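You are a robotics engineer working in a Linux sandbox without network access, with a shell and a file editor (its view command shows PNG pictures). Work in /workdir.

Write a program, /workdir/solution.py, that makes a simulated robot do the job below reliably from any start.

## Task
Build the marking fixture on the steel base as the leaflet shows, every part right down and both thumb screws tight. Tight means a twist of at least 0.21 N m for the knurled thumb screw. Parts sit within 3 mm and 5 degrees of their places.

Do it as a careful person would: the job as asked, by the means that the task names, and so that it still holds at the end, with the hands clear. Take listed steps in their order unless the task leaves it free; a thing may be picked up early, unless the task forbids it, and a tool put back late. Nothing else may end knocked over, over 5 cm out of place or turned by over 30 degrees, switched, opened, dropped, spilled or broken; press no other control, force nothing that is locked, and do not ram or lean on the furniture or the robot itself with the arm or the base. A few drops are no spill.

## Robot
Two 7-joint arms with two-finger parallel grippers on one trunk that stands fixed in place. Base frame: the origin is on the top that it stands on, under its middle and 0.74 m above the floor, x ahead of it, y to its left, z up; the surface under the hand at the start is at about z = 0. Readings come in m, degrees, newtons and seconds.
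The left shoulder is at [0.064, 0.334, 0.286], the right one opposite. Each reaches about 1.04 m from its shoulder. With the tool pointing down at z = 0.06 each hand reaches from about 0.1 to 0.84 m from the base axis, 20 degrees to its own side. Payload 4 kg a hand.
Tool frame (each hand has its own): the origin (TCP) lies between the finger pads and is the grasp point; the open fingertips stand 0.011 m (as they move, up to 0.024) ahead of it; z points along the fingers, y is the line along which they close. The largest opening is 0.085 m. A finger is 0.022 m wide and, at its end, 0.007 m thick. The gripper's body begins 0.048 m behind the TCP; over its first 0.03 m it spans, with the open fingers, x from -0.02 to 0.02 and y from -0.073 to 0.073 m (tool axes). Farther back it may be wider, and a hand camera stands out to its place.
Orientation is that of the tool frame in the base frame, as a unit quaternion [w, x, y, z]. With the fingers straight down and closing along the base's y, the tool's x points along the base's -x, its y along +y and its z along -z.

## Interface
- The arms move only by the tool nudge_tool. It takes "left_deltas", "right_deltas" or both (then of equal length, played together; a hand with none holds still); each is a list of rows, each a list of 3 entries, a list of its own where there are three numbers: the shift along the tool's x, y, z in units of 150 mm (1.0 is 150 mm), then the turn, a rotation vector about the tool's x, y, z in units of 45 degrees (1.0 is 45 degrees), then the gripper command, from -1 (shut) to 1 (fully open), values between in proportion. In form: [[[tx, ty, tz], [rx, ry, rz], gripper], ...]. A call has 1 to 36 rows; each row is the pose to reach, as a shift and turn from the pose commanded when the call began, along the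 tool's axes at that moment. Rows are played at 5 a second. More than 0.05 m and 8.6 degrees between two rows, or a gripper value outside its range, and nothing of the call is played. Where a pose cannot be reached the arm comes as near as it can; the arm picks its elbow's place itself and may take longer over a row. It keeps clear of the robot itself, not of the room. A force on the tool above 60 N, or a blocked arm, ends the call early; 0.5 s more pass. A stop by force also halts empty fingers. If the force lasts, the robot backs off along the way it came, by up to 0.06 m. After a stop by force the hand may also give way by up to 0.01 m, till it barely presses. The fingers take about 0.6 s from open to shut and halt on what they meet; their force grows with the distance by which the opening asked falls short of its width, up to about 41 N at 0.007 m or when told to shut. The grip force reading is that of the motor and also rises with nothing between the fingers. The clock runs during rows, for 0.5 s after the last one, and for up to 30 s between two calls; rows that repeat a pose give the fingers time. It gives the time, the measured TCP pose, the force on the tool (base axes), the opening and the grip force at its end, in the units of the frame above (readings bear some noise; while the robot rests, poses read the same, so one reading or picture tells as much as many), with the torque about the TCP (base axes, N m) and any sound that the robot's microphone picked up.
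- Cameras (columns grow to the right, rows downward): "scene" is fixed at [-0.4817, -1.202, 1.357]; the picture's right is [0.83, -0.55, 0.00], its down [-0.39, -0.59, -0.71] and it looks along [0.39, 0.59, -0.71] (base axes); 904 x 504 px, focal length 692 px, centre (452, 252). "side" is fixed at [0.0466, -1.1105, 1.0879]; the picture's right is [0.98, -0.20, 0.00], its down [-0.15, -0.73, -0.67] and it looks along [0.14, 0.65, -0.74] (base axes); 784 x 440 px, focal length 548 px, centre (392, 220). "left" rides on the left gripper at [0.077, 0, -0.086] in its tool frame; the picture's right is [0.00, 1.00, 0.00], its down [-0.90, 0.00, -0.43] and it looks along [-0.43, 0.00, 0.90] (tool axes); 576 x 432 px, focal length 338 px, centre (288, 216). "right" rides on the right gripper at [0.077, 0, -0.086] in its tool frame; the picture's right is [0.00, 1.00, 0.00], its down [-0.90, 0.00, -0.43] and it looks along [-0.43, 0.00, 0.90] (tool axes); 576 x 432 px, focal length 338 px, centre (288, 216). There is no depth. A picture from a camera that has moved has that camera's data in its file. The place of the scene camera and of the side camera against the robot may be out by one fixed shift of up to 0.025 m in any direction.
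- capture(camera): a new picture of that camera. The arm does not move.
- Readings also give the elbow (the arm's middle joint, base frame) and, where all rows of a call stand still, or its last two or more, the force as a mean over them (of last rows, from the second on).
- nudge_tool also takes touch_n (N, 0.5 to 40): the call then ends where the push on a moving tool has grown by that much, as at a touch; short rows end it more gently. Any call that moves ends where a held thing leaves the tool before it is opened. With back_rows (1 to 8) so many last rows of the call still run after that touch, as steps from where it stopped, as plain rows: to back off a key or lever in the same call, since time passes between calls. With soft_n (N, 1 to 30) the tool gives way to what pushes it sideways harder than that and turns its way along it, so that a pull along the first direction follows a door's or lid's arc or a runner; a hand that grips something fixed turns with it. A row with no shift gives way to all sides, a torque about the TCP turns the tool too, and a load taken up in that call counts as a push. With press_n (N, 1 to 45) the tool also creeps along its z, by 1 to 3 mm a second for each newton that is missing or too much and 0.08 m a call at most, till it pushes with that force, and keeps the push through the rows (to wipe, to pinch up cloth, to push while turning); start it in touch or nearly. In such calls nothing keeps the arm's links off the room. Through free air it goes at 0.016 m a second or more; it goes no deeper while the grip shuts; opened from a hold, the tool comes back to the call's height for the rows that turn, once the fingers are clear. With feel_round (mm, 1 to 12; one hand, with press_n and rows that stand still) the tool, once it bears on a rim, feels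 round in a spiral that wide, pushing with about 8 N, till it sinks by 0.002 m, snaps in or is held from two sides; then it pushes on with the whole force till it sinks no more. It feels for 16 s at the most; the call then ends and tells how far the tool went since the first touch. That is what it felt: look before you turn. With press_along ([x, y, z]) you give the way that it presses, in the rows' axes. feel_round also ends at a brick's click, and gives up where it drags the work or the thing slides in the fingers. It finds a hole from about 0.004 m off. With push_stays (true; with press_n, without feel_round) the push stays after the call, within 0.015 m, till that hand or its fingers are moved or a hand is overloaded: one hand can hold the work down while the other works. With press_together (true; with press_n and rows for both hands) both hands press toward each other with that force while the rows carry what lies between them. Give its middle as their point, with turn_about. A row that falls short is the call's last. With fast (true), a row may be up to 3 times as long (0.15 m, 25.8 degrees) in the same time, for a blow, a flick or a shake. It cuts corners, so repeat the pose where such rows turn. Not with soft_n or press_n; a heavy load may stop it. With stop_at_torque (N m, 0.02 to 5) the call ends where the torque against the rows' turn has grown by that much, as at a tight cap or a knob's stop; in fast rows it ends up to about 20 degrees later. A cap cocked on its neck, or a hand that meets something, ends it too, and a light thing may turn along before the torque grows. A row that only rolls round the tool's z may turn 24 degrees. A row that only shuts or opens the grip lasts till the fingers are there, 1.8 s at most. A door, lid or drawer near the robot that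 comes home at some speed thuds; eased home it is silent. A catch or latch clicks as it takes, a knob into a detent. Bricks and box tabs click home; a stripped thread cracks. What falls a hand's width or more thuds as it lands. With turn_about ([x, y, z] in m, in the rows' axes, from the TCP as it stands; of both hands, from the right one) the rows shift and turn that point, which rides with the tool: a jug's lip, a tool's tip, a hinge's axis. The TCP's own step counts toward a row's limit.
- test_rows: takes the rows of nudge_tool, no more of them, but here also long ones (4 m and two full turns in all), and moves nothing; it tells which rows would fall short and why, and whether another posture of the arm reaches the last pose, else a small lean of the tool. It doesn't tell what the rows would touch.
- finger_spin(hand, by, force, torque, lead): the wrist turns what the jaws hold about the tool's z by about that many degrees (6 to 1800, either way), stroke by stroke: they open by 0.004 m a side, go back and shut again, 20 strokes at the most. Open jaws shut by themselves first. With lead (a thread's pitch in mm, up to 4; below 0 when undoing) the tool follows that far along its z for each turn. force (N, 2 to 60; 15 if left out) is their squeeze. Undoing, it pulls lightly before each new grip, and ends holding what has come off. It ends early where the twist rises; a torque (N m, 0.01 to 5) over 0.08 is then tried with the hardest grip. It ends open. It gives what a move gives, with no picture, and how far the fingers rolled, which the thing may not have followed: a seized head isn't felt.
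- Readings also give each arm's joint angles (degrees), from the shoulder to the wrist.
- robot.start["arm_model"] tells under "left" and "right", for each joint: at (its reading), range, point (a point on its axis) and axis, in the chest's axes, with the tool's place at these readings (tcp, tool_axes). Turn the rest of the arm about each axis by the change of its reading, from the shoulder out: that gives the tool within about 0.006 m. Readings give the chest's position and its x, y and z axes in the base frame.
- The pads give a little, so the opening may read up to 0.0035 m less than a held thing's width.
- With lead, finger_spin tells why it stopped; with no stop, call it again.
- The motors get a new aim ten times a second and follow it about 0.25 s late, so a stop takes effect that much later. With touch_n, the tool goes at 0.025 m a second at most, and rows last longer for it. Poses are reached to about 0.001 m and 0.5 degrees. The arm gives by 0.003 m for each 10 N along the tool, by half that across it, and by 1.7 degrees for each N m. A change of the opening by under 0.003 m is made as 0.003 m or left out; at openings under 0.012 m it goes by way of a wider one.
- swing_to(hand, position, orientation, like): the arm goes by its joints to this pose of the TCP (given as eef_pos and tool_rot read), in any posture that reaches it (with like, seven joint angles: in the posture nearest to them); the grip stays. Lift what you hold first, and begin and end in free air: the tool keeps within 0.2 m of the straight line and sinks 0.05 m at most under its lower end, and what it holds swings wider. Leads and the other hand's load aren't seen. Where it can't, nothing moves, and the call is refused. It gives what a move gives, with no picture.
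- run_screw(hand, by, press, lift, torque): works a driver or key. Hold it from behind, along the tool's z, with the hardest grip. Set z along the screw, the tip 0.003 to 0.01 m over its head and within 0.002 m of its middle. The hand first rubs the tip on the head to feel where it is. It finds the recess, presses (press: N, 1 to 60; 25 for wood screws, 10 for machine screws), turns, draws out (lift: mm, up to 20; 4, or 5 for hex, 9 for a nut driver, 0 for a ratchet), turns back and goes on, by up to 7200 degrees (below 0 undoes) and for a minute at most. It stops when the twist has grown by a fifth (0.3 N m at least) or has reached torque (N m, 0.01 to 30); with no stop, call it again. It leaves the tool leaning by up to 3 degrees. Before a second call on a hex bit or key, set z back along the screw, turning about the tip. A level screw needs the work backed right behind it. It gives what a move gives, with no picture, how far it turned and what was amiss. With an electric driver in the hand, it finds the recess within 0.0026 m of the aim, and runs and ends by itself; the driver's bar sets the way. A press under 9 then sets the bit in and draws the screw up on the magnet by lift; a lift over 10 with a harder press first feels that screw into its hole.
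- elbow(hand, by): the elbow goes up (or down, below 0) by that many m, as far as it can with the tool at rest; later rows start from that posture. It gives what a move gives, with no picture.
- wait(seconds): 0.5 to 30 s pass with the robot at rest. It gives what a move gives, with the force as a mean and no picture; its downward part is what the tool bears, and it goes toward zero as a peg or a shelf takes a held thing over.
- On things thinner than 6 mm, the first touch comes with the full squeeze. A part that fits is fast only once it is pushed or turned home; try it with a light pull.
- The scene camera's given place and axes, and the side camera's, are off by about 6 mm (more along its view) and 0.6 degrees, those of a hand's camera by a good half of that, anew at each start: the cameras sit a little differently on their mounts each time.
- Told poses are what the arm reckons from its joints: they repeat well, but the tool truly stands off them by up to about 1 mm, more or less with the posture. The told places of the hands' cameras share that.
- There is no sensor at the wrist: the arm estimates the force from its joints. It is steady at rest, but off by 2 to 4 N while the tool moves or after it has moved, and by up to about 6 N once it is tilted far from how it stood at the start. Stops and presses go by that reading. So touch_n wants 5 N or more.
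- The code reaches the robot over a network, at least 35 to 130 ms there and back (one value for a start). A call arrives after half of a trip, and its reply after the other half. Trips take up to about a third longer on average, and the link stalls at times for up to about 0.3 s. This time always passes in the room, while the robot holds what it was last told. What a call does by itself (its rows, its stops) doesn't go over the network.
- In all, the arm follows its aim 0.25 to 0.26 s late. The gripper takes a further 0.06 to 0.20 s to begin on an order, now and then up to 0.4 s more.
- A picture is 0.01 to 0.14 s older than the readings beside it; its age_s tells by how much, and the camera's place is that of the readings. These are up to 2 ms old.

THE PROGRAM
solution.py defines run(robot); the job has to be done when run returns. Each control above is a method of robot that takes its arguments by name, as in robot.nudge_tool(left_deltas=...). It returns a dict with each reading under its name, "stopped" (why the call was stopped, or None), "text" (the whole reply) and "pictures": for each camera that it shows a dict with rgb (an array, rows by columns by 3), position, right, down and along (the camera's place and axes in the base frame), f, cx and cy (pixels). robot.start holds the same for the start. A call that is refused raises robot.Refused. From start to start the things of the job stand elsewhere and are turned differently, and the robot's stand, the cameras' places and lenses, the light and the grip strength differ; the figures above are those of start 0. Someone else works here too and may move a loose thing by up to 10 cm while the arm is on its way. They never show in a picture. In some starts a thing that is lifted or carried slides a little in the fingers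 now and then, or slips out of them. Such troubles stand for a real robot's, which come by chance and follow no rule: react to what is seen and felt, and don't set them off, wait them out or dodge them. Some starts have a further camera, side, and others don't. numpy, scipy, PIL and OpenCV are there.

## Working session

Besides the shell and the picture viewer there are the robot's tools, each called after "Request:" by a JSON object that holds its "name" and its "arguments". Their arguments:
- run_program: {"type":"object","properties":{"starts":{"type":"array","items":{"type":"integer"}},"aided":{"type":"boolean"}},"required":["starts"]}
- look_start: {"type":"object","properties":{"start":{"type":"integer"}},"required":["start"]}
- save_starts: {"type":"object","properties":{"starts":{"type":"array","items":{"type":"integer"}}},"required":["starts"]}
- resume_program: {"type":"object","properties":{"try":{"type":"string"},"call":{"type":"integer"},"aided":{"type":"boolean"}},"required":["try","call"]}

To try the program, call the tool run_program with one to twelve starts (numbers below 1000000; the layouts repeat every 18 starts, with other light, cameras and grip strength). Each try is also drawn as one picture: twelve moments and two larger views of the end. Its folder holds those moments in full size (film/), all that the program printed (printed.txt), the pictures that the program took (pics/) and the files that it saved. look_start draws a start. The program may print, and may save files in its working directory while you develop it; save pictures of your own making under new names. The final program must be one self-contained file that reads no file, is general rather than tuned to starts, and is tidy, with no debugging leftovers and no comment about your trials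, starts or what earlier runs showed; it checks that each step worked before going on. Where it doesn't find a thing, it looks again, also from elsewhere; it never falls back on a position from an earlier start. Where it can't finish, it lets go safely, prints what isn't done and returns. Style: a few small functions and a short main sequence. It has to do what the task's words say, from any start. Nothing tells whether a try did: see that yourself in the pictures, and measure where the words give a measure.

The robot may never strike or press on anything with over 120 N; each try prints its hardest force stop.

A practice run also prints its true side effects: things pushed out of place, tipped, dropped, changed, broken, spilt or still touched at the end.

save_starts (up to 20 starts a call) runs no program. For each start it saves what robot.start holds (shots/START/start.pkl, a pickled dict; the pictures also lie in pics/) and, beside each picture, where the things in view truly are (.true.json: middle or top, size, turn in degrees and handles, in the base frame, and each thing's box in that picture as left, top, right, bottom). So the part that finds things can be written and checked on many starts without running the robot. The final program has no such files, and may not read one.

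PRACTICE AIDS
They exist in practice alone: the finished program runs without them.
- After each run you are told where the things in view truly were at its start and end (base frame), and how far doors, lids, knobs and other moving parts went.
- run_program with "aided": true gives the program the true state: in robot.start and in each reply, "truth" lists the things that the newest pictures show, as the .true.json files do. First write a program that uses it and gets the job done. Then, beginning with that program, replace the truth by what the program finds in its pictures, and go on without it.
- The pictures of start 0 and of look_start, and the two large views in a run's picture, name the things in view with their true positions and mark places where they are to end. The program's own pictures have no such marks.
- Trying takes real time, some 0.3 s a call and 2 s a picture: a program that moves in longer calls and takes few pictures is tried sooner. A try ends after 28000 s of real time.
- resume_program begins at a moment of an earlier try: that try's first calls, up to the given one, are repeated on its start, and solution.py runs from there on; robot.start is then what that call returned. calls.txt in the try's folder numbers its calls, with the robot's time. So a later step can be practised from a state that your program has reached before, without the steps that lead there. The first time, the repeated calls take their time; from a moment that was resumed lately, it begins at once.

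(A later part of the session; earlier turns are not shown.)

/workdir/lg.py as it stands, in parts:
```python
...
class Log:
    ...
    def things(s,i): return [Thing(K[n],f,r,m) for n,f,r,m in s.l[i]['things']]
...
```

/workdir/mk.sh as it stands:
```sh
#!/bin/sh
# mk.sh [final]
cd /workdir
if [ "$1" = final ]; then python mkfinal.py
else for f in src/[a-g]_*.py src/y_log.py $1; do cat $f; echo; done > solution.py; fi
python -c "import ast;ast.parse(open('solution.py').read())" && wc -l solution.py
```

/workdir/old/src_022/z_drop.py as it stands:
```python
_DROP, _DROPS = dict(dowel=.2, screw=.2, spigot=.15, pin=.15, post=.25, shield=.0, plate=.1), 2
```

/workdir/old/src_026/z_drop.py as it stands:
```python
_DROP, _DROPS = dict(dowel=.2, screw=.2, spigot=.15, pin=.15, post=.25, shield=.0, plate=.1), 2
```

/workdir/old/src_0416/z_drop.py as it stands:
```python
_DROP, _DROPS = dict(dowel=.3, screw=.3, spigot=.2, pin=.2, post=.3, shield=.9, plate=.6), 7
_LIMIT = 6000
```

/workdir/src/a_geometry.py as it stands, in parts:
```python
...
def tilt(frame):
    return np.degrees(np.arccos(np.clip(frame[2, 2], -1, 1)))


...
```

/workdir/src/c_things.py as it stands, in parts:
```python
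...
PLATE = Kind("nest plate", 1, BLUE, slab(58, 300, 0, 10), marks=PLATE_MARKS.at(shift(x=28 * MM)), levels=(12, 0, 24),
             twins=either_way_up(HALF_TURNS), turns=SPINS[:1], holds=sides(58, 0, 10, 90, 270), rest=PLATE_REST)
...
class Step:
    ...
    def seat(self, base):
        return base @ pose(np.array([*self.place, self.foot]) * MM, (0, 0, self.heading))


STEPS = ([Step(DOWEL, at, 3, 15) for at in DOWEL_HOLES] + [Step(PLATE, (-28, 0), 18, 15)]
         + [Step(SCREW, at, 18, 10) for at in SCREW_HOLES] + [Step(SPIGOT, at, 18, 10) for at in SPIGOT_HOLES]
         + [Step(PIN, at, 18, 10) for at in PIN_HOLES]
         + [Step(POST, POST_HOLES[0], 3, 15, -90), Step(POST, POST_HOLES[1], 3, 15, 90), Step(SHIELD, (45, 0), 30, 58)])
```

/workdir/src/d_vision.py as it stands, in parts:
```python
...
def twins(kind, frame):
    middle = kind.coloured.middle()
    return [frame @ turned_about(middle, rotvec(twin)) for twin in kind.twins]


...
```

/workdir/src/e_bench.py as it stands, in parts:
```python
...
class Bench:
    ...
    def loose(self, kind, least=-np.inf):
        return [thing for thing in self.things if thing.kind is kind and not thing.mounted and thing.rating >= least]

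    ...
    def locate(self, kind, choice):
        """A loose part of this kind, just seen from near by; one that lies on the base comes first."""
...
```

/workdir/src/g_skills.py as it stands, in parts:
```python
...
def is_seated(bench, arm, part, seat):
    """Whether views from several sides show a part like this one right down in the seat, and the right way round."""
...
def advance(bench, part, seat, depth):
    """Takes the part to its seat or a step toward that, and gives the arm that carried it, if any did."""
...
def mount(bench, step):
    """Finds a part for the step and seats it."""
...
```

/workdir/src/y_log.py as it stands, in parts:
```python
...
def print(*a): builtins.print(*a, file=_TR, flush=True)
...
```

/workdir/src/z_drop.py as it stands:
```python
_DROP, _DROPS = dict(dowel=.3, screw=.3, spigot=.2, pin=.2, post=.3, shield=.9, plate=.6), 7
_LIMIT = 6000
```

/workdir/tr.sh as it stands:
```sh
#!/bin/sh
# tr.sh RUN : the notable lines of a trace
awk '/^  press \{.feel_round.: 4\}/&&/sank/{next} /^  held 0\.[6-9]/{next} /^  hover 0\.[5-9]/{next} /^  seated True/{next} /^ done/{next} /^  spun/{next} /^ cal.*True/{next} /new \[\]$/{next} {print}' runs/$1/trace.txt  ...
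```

View /workdir/runs/041_start89/film.png

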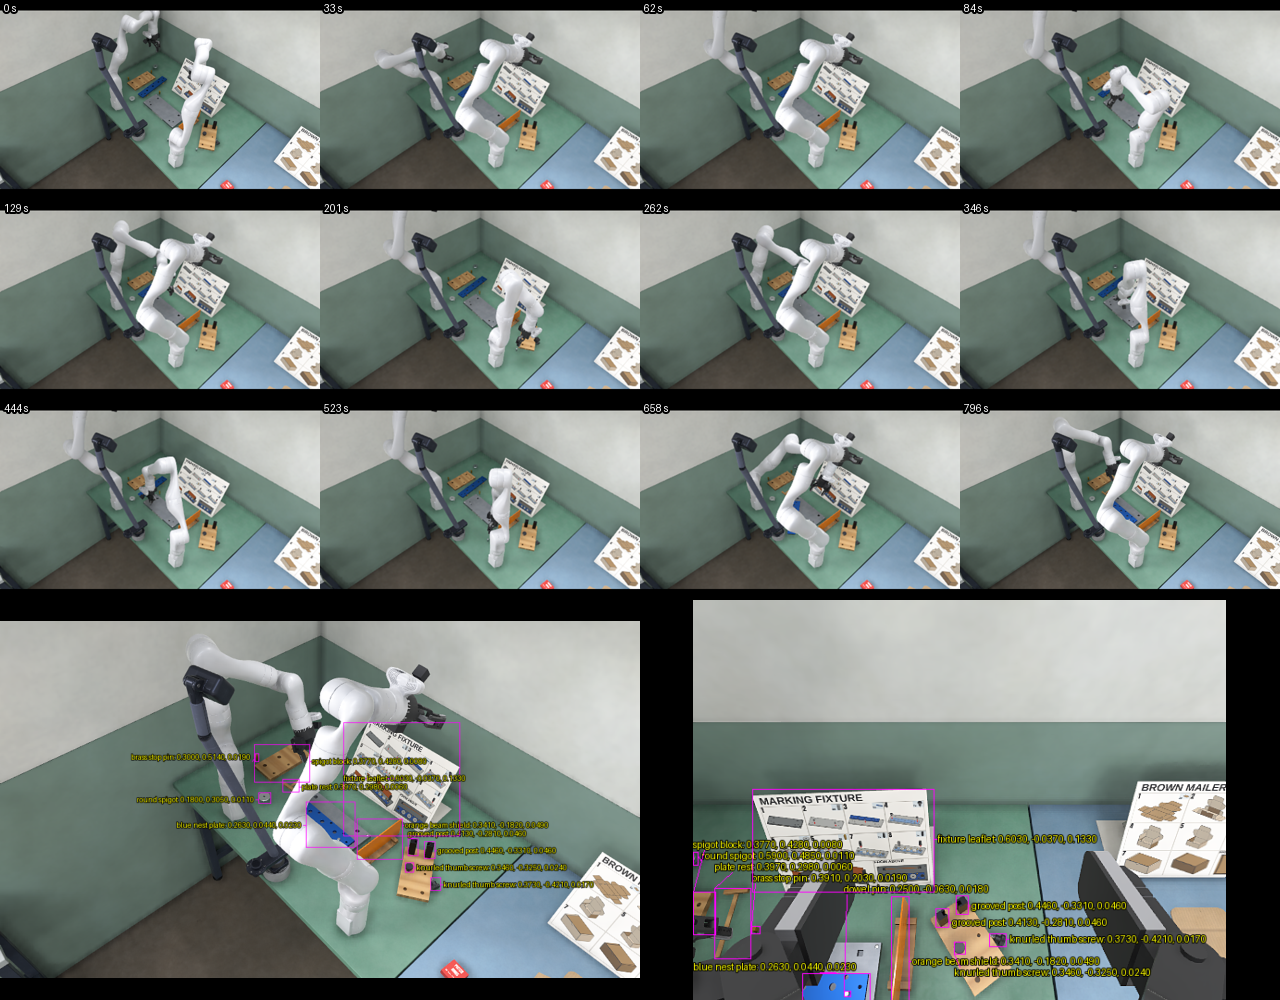

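```bash
cd /workdir && cat > x10.py <<'E'
def go(b):
    global _LIMIT; _LIMIT=b.robot.start['time_s']+1200
    b.loose(PLATE)[0].rating=0
    p=b.locate(PLATE,0); seat=STEPS[2].seat(b.things[0].frame)
    if tilt(p.frame)<90:
        p.frame=twins(PLATE,p.frame)[3]
        arm=advance(b,p,seat,0.015); print('wrong way seated?',is_seated(b,arm,p,seat))
    mount(b,STEPS[2])
E
python mkr.py 040_start89 58 x10.py
```

```text
1711 solution.py
```

Request:
{"name": "resume_program", "arguments": {"try": "040_start89", "call": 250, "aided": true}}

```text
start 89: the program ran to its end; ended at 1266 s after 207 calls; force stops 0; side effects: none; picture: runs/042_start89/film.png
truly, at the start (base frame, m): blue nest plate middle [0.397, 0.297, 0.017], turned 5.0 degrees; dowel pin middle [0.218, -0.368, 0.015], turned 79.0 degrees; grooved post middle [0.413, -0.281, 0.046], turned -57.0 degrees; dowel pin middle [0.125, -0.181, 0.015], turned 51.0 degrees; grooved post middle [0.446, -0.331, 0.046], turned 123.0 degrees; round spigot middle [0.207, 0.538, 0.011], turned 134.0 degrees; brass stop pin middle [0.391, 0.203, 0.019], turned 75.0 degrees; round spigot middle [0.59, 0.485, 0.011], turned 157.0 degrees; brass stop pin middle [0.3, 0.514, 0.019], turned 12.0 degrees; round spigot middle [0.18, 0.305, 0.011], turned 38.0 degrees; brass stop pin middle [0.511, 0.448, 0.019], turned -126.0 degrees; orange beam shield middle [0.341, -0.182, 0.049], turned -90.0 degrees; knurled thumb screw middle [0.346, -0.325, 0.024], turned -57.0 degrees; knurled thumb screw middle [0.373, -0.421, 0.017], turned -43.0 degrees; fixture leaflet middle [0.603, -0.037, 0.133], turned -87.0 degrees; spigot block middle [0.377, 0.428, 0.008], turned -90.0 degrees
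truly, at the end (base frame, m): blue nest plate middle [0.263, 0.045, 0.023], turned -90.0 degrees; dowel pin middle [0.25, 0.153, 0.018], turned 131.0 degrees; grooved post middle [0.413, -0.281, 0.046], turned -57.0 degrees; dowel pin middle [0.25, -0.063, 0.018], turned 169.0 degrees; grooved post middle [0.446, -0.331, 0.046], turned 123.0 degrees; round spigot middle [0.207, 0.538, 0.011], turned 134.0 degrees; brass stop pin middle [0.391, 0.203, 0.019], turned 75.0 degrees; round spigot middle [0.59, 0.485, 0.011], turned 157.0 degrees; brass stop pin middle [0.3, 0.514, 0.019], turned 12.0 degrees; round spigot middle [0.18, 0.305, 0.011], turned 38.0 degrees; brass stop pin middle [0.511, 0.448, 0.019], turned -126.0 degrees; orange beam shield middle [0.341, -0.182, 0.049], turned -90.0 degrees; knurled thumb screw middle [0.346, -0.325, 0.024], turned -57.0 degrees; knurled thumb screw middle [0.373, -0.421, 0.017], turned -43.0 degrees; fixture leaflet middle [0.603, -0.037, 0.133], turned -87.0 degrees; plate rest middle [0.397, 0.298, 0.006], turned -85.0 degrees
END [t1266 v37 cpu112] [] ['drag', 'drag', 'drag', 'drag', 'drag']
```

```bash
cd /workdir && cat runs/042_start89/trace.txt | cut -c1-200
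```

```text
 lead plate [300  48  22] t0 h178 r0.00
 update [t717 v3 cpu6] 3 new ['plate [187  40  19] t6 h-49 r0.89']
 update [t739 v6 cpu16] 3 new ['plate [187  40  19] t6 h-50 r0.90', 'pin [303 519  19] t0 h-0 r0.65'] doubt ['pin [299 514  19] t0 h0 r0.19']
 part plate [187  40  19] t174 h130 r0.90 err [-0.2 -0.2  0.4] true t6 y-139.0
  PASS left 0.12 [-15.  -0.  11.]
  hover 0.58 [0.9 0.8 0.3]
  press {'feel_round': 4} [0.7 0.9 8.9] [-0.8 -3.6  4.8] 
  press {} [0.5 1.4 8.9] [-1.2 -2.3  6.7] 
  press {'feel_round': 6} [-0.9 -4.9  9.1] [ 2.5 -0.9  3.9] 
  press {} [-1.  -4.9  9.1] [ 2.7 -1.   5.8] 
  press {'feel_round': 8} [-2.  -6.1  8.7] [3.  1.  3.4] 
  seated 2 0.28 0.32 [ 0.3 -1.7  3.2]
  seated 4 0.25 0.3 [ 1.7 -1.8  2. ]
  seated 6 0.26 0.29 [ 2.  -2.6  1.5]
  NOT SEATED
wrong way seated? False
STEP nest plate (-28, 0) [t916 v13 cpu28]
 update [t939 v16 cpu39] 3 new ['plate [268  41  33] t158 h-180 r0.96', 'post [ 411 -270   50] t0 h-60 r0.66', 'post [ 403 -254   58] t0 h-61 r0.64'] doubt ['post [ 412 -280   45] t0 h-53 r0.46']
 part plate [268  41  33] t158 h-180 r0.96 err [ 0.1  0.4 -0.3] true t159 y-90.0
  DRAG left [0.243 0.041 0.072] [ 0.028 -0.028  0.   ]
 update [t996 v19 cpu58] 3 new ['plate [276  38  31] t163 h179 r0.80', 'pin [514 449  18] t39 h-110 r0.67', 'pin [305 484  34] t30 h-80 r0.63'] doubt ['pin [509 449  19] t0 h-0 r0.30']
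 update [t1018 v22 cpu64] 3 new ['plate [276  38  31] t163 h179 r0.89']
 part plate [276  38  31] t163 h179 r0.89 err [-0.9  0.8 -0.2] true t164 y-91.0
  DRAG left [0.25  0.038 0.068] [ 0.02  -0.035  0.   ]
 update [t1073 v25 cpu78] 3 new ['plate [278  34  31] t163 h179 r0.83']
 update [t1094 v28 cpu88] 3 new ['plate [278  34  31] t163 h179 r0.90', 'pin [302 534  14] t57 h-89 r0.65', 'pin [508 437  27] t35 h-117 r0.64'] doubt ['pin [305 484  34] t30 h-80 r-0.02']
 part plate [278  34  31] t163 h179 r0.90 err [-1.5  0.1 -0.3] true t164 y-91.0
  DRAG left [0.251 0.034 0.068] [ 0.028 -0.028  0.   ]
 update [t1159 v31 cpu100] 3 new ['plate [286  32  23] t180 h180 r0.84']
 update [t1177 v34 cpu105] 3 new ['plate [286  31  22] t180 h180 r0.97']
 part plate [286  31  22] t180 h180 r0.97 err [ 6.9 -2.6 -8.8] true t164 y-91.0
  PASS right 0.09 [-15.  -0.  11.]
  hover 0.95 [1.4 0.  0.9]
  press {'feel_round': 4} [-0.5 -2.1 -1.6] [2.7 2.  1.5] ank and bears again, or is held from two sides
  seated 2 0.95 0.7 [-0.4  1.6 -0.6]
 done err [ 0.3 -0.3  0. ] true t0 y-90.0
END [t1266 v37 cpu112]
```

```bash
cd /workdir && for s in 91 95 97 99 100; do echo "== $s"; ./tr.sh 040_start$s 150 | grep -v "^ update\|^STEP\|^ move.*direct\|^ part\|SOUND\|STOP.*left the tool\|^  seated 2 0\.[6-9]\|REFUSED" | head -40; done
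```

```text
== 91
  press {feel_round: 4} [0.2 0.9 0. ] [-0.6  1.7 -0.1] ank and bears again, or is held from two sides
  press {feel_round: 4} [-1.  -0.2 -0.8] [-0.7  0.8  0.1] ank and bears again, or is held from two sides
  press {feel_round: 4} [0.3 0.5 0.3] [-1.2 -1.6 -4.1] ank and bears again, or is held from two sides
   POSTURE [-12.  39.   4.  96.  -3.  82.   2.] [ 49.  50.   7.  59. -43.  97. 126.]
thumb screw: stopped (right hand): the held thing left the tool; the commanded pose is now the measured one
  LOST at [ 0.315 -0.387  0.123] from [ 0.262 -0.426  0.014] 0.0
 lead screw [ 355 -399   20] t0 h0 r0.00
 move [t559 v50] ASIDE C2.42 right g1.34 c0.75/0.33 lean60/30
  press {feel_round: 4} [-0.7  1.2 -1.3] [-1.6 -4.2  1.3] ank and bears again, or is held from two sides
   STOP [tighten, run] the twist at the wrist rose to the torque asked for
 move [t924 v66] ASIDE C0.75 right g0.73 c0.02/0.00 lean0/0
   POSTURE [-32.  36. -19. 103. -35.  51. 104.] [ 13.  25. -15. 104.  -7.  83.  81.]
thumb screw: stopped (right hand): the held thing left the tool; the commanded pose is now the measured one
  LOST at [ 0.538 -0.253  0.14 ] from [ 0.603 -0.419  0.014] 0.0
 lead screw [ 524 -291   20] t0 h0 r0.00
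  press {feel_round: 4} [-0.8  1.2 -1.7] [-0.1  2.3 -0.7] ank and bears again, or is held from two sides
   STOP [tighten, run] the twist at the wrist rose to the torque asked for
  press {feel_round: 4} [-0.   2.1  0.9] [-0.9  0.6  1.4] ank and bears again, or is held from two sides
  press {feel_round: 4} [-0.5  1.  -0.5] [-0.8 -0.4  6. ] 
  press {feel_round: 4} [-1.   0.7  0.8] [-0.8  0.   0.3] ank and bears again, or is held from two sides
  press {feel_round: 4} [-1.4  4.7  2.3] [ 0.3 -2.9 11.2] 
  press {feel_round: 4} [ 1.   0.8 -1. ] [-1.4  0.4  1. ] ank and bears again, or is held from two sides
  press {feel_round: 4} [-0.1  3.5 -0.3] [-1.2 -1.9  1. ] ank and bears again, or is held from two sides
  press {feel_round: 4} [-0.5  0.8  1.2] [-0.8 -2.5  3.8] 
  press {feel_round: 4} [ 0.1  0.6 -0.6] [-8.2 -1.8  7.6] 
  press {feel_round: 4} [-0.4 -0.6 -0.2] [-0.4 -2.6  6.8] 
The fixture is built.
END [t2084 v137]
== 95
  press {feel_round: 4} [ 1.2  0.4 -0.3] [0.3 0.2 1.5] ank and bears again, or is held from two sides
  press {feel_round: 4} [-1.   0.1 -0.4] [ 1.7 -0.7  0.6] ank and bears again, or is held from two sides
  press {feel_round: 4} [-1.6 -1.7 -1.7] [ 5.7 -1.   4.8] 
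  press {feel_round: 4} [ 0.9 -0.8 -5.3] [6.1 7.7 5.4] 
   STOP [tighten, run] the twist at the wrist rose to the torque asked for
  press {feel_round: 4} [-1.3 -1.5 -1. ] [1.6 0.9 1.2] ank and bears again, or is held from two sides
   STOP [tighten, run] the twist at the wrist rose to the torque asked for
  press {feel_round: 4} [-0.2  0.8  6.3] [ -1.2 -12.3  10.3] 
  press {} [-0.2  0.9  6.3] [ -0.8 -10.3   7.6] 
  press {feel_round: 6} [-0.3  0.4  6. ] [1.8 0.5 0.4] ank and bears again, or is held from two sides
  press {} [-0.2  0.6  6. ] [ 0.5 -1.6  8.9] 
  press {feel_round: 8} [-0.2 -0.2  6.4] [ 3.1  1.9 -0.2] ank and bears again, or is held from two sides
  press {feel_round: 4} [-0.6  2.   0.1] [1.3 0.7 1.8] ank and bears again, or is held from two sides
  press {feel_round: 4} [-0.5 -0.6  0.7] [15.9  4.4  5.9] 
  press {feel_round: 4} [-0.1 -2.9  0. ] [ 0.1 -0.6  2.4] ank and bears again, or is held from two sides
  press {feel_round: 4} [-1.2 -1.1  0.2] [ 0.8 -0.8  2.3] ank and bears again, or is held from two sides
  press {feel_round: 4} [-2.   0.4 -0.9] [-0.1 -1.9  2.3] ank and bears again, or is held from two sides
  press {feel_round: 4} [ 1.  -2.5 -0.8] [1.  1.3 0.7] ank and bears again, or is held from two sides
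  seated 4 0.78 0.67 [ 0.2  0.3 -0. ]
grooved post: the grooved post is not in the hand
  LOST at [ 0.457 -0.33   0.098] from [ 0.457 -0.33   0.003] 0.0
 lead post [ 457 -330   42] t0 h0 r0.00
 move [t1744 v112] ASIDE C1.62 right g0.45 c0.18/0.99 lean15/75
grooved post: stopped (right hand): the held thing left the tool; the commanded pose is now the measured one
  LOST at [ 0.539 -0.341  0.232] from [ 0.453 -0.321  0.026] 0.0
 lead post [ 574 -354   42] t0 h0 r0.00
 move [t1836 v119] ASIDE C1.67 right g0.45 c0.20/1.03 lean15/75
  press {feel_round: 4} [ 0.1 -0.7  0.2] [ 1.5 -0.1  1.9] ank and bears again, or is held from two sides
  press {feel_round: 4} [-1.1  0.3 -0.8] [12.2 -8.   9.3] 
The fixture is built.
END [t2051 v132]
== 97
   POSTURE [ -6.  24.   2. 107.  -2.  50.  49.] [ 48.  17. -10. 118.   4.  45.  30.]
dowel: stopped (right hand): the held thing left the tool; the commanded pose is now the measured one
  LOST at [ 0.462 -0.378  0.114] from [ 0.397 -0.609  0.   ] 0.0
 lead dowel [ 462 -378   15] t0 h0 r0.00
   POSTURE [  18.   22.   20.  111.  -10.   49. -119.] [ 62.  16.   7. 119.  -3.  45. -22.]
dowel: stopped (right hand): the held thing left the tool; the commanded pose is now the measured one
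  LOST at [ 0.448 -0.311  0.114] from [ 0.455 -0.402  0.   ] 0.0
 lead dowel [ 448 -311   15] t0 h0 r0.00
 move [t404 v39] ASIDE C3.08 right g1.55 c0.42/1.10 lean30/60
 move [t485 v43] ASIDE C2.71 right g1.53 c0.44/0.74 lean30/60
dowel: stopped (right hand): the held thing left the tool; the commanded pose is now the measured one
  LOST at [ 0.307 -0.08   0.115] from [ 0.445 -0.295  0.   ] 0.0
 lead dowel [307 -80  15] t0 h0 r0.00
 move [t653 v54] ASIDE C2.55 left g1.53 c0.33/0.69 lean30/60
   STOP [line, set_down] stopped in row 17 (left hand): the force on the tool changed by as much as was asked; the commanded pose now lies on the rows
  press {feel_round: 4} [-0.1  0.  -0.7] [-13.   -6.5   9.7] 
  press {feel_round: 4} [-0.9  0.9  0.2] [-1.   0.4 -0.2] ank and bears again, or is held from two sides
   POSTURE [ 39.  28.   1. 103.  -1.  49. 132.] [  70.   38.    6.   84.   -4.   57. -154.]
nest plate: stopped (left hand): the held thing left the tool; the commanded pose is now the measured one
  LOST at [0.403 0.058 0.118] from [0.405 0.07  0.012] 0.002
 lead plate [403  58   5] t0 h0 r0.00
  press {feel_round: 4} [-0.7  2.2 -0. ] [ 2.  -2.9 -3.5] ank and bears again, or is held from two sides
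  press {feel_round: 4} [-1.7 -0.1 -2.3] [2.  0.7 1.3] ank and bears again, or is held from two sides
   STOP [tighten, run] the twist at the wrist rose to the torque asked for
  press {feel_round: 4} [-0.1 -1.7 -1.2] [-2.2 -1.3  6. ] 
   STOP [tighten, run] the twist at the wrist rose to the torque asked for
  press {feel_round: 4} [-0.7 -0.4  1.3] [14.2  1.3  6. ] 
  press {feel_round: 4} [-0.2 -0.1 -0.3] [-1.1  3.5  6.2] 
  press {feel_round: 4} [-0.6  1.7  6.4] [ 0.1 -0.5  1.3] ank and bears again, or is held from two sides
  press {} [-0.6  1.7  6.4] [-1.   2.7  9.3] 
  press {feel_round: 6} [-0.8  2.3  6.8] [ 1.  -0.3  1. ] ank and bears again, or is held from two sides
  press {} [-0.7  2.3  6.7] [0.  3.1 9. ] 
  press {feel_round: 8} [-0.7  2.1  6.7] [ 0.5 -1.4  0.6] ank and bears again, or is held from two sides
  press {feel_round: 4} [-1.3  0.9 -0. ] [ 1.7 -0.7  2.1] ank and bears again, or is held from two sides
  press {feel_round: 4} [-0.5  0.3 -0.4] [-6.8 -2.6 11.2] 
  press {feel_round: 4} [-0.3  0.1  0.1] [0.6 0.3 0.5] ank and bears again, or is held from two sides
grooved post: stopped (right hand): the held thing left the tool; the commanded pose is now the measured one
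  LOST at [ 0.414 -0.145  0.116] from [ 0.391 -0.523  0.005] 0.0
 lead post [ 414 -145   42] t0 h0 r0.00
  press {feel_round: 4} [ 0.3 -1.   0.1] [-3.1  0.8  6.6] 
== 99
dowel: the dowel is not in the hand
  LOST at [ 0.575 -0.349  0.101] from [ 0.575 -0.35   0.   ] 0.0
 lead dowel [ 572 -352   15] t0 h0 r0.00
 move [t284 v32] ASIDE C2.17 right g1.77 c0.39/0.01 lean30/0
  hover 0.09 [-1.   0.6  0. ]
dowel: the dowel is not where it was
 move [t350 v39] ASIDE C2.63 right g1.53 c0.43/0.67 lean30/60
  press {feel_round: 4} [ 0.  -0.8 -1.6] [-2.9  0.4 10. ] 
dowel: the dowel is not in the hand
  LOST at [ 0.467 -0.067  0.067] from [ 0.468 -0.067  0.   ] 0.0
 lead dowel [467 -67  15] t0 h0 r0.00
 move [t612 v56] ASIDE C2.73 right g1.53 c0.51/0.69 lean30/60
  press {feel_round: 4} [-0.7 -1.2 -0. ] [-0.5  0.3  2. ] ank and bears again, or is held from two sides
  press {feel_round: 4} [-0.1  0.7  0.4] [ 0.3 -1.3 -1.5] ank and bears again, or is held from two sides
  press {feel_round: 4} [-1.  -0.3 -1.8] [ 0.4 -0.4 10. ] 
   STOP [tighten, run] the twist at the wrist rose to the torque asked for
  press {feel_round: 4} [-1.4 -1.4  0.3] [-0.3  1.3  2.3] ank and bears again, or is held from two sides
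   STOP [tighten, run] the twist at the wrist rose to the torque asked for
  press {feel_round: 4} [ 0.1 -1.7 -0.3] [0.4 2.5 1.8] ank and bears again, or is held from two sides
  press {feel_round: 4} [-0.3  0.9  7.1] [-0.1 -5.2  5.1] 
  press {} [-0.3  0.9  7.1] [-0.7 -4.3  9.3] 
  press {feel_round: 6} [-0.3  0.7  7.3] [6.  1.5 6.9] 
  press {} [-0.3  0.6  7.3] [6.  2.  8.6] 
  press {feel_round: 8} [0.5 1.2 7.3] [-0.7 -2.8  0.1] ank and bears again, or is held from two sides
  press {feel_round: 4} [-0.4  0.9  1.1] [ 0.7  0.  11. ] 
brass pin: stopped (left hand): the held thing left the tool; the commanded pose is now the measured one
  LOST at [0.316 0.002 0.115] from [ 0.52  0.29 -0.  ] 0.0
  seated 2 0.26 0 [-1.6 -2.9 -3.2]
  seated 4 0.25 0 [-0.1  0.4  1.3]
  seated 6 0.24 0 [-0.8 -0.1  1.8]
  NOT SEATED
 lead pin [315   3  19] t0 h0 r0.00
 move [t1794 v121] ASIDE C0.69 right g0.44 c0.18/0.07 lean0/0
  hover 0.44 [-0.8  0.3 -0. ]
 move [t1861 v125] ASIDE C2.58 right g1.53 c0.36/0.69 lean30/60
  press {feel_round: 4} [-0.1 -0.8 -0.8] [ 1.  -0.3  2.1] ank and bears again, or is held from two sides
   POSTURE [ 28.  38.  11.  81. -11.  59.  47.] [ 80.  28.  26. 101. -16.  49.  14.]
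brass pin: stopped (left hand): the held thing left the tool; the commanded pose is now the measured one
  LOST at [0.562 0.105 0.114] from [ 0.649  0.314 -0.   ] 0.0
 lead pin [562 106  19] t0 h0 r0.00
== 100
  press {feel_round: 4} [-0.4  2.   0.4] [1.5 1.3 3.1] ank and bears again, or is held from two sides
dowel: stopped (right hand): the held thing left the tool; the commanded pose is now the measured one
  LOST at [ 0.266 -0.162  0.137] from [ 0.273 -0.349  0.   ] 0.0
  seated 2 0.17 0 [ 0.5  0.6 -0.5]
  seated 4 0.21 0 [-0.5  0.4  1.5]
  seated 6 0.23 0 [-0.4  0.4  0.8]
  NOT SEATED
 lead dowel [ 264 -163   15] t0 h0 r0.00
 move [t440 v44] ASIDE C2.48 right g1.53 c0.26/0.69 lean30/60
  press {feel_round: 4} [-0.   0.4 -0.4] [ 0.1 -1.4  2.4] ank and bears again, or is held from two sides
  press {feel_round: 4} [ 0.   0.4 -0.5] [ 0.2 -2.2  2.3] 
  press {feel_round: 4} [-0.2  0.4 -3.1] [ 2.2 -3.8  9.2] 
   STOP [tighten, run] the twist at the wrist rose to the torque asked for
  press {feel_round: 4} [-2.8 -0.8 -2. ] [ 0.5 -0.8  2.9] ank and bears again, or is held from two sides
   STOP [tighten, run] the twist at the wrist rose to the torque asked for
  press {feel_round: 4} [-0.4  1.3  1. ] [1.5 0.8 3.7] ank and bears again, or is held from two sides
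spigot: the spigot is not in the hand
  LOST at [0.092 0.228 0.11 ] from [0.092 0.228 0.   ] 0.0
 lead spigot [ 95 227  11] t0 h0 r0.00
 move [t1422 v91] ASIDE C2.69 right g1.01 c1.09/0.60 lean60/30
   STOP [line, set_down] stopped in row 17 (right hand): the force on the tool changed by as much as was asked; the commanded pose now lies on the row
 move [t1495 v95] ASIDE C2.47 right g1.03 c0.62/0.82 lean41/60
   STOP [line, set_down] stopped in row 17 (right hand): the force on the tool changed by as much as was asked; the commanded pose now lies on the row
  press {feel_round: 4} [0.5 0.8 0.1] [14.3 -0.2  6.2] 
  press {feel_round: 4} [-0.2  2.6  0.3] [0.5 0.9 3.4] ank and bears again, or is held from two sides
  press {feel_round: 4} [ 0.1  0.7 -1.6] [ 3.9  0.6 13. ] 
  press {feel_round: 4} [ 0.   1.5 -1.9] [-3.2 -0.5  8.8] 
  press {feel_round: 4} [-1.1  0.7  0.7] [ 1.6 -1.3  1.9] ank and bears again, or is held from two sides
  press {feel_round: 4} [ 1.  -1.4  4.5] [ 1.2 -2.3  9.8] 
  press {feel_round: 4} [-0.3 -1.2  2.2] [-0.5  1.3  1.3] ank and bears again, or is held from two sides
  press {feel_round: 4} [-1.1 -0.4 -0.1] [13.1 -4.3  6.9] 
The fixture is built.
END [t2283 v144]
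```

```bash
cd /workdir && ./mk.sh src/z_drop.py
```

```text
1714 solution.py
```

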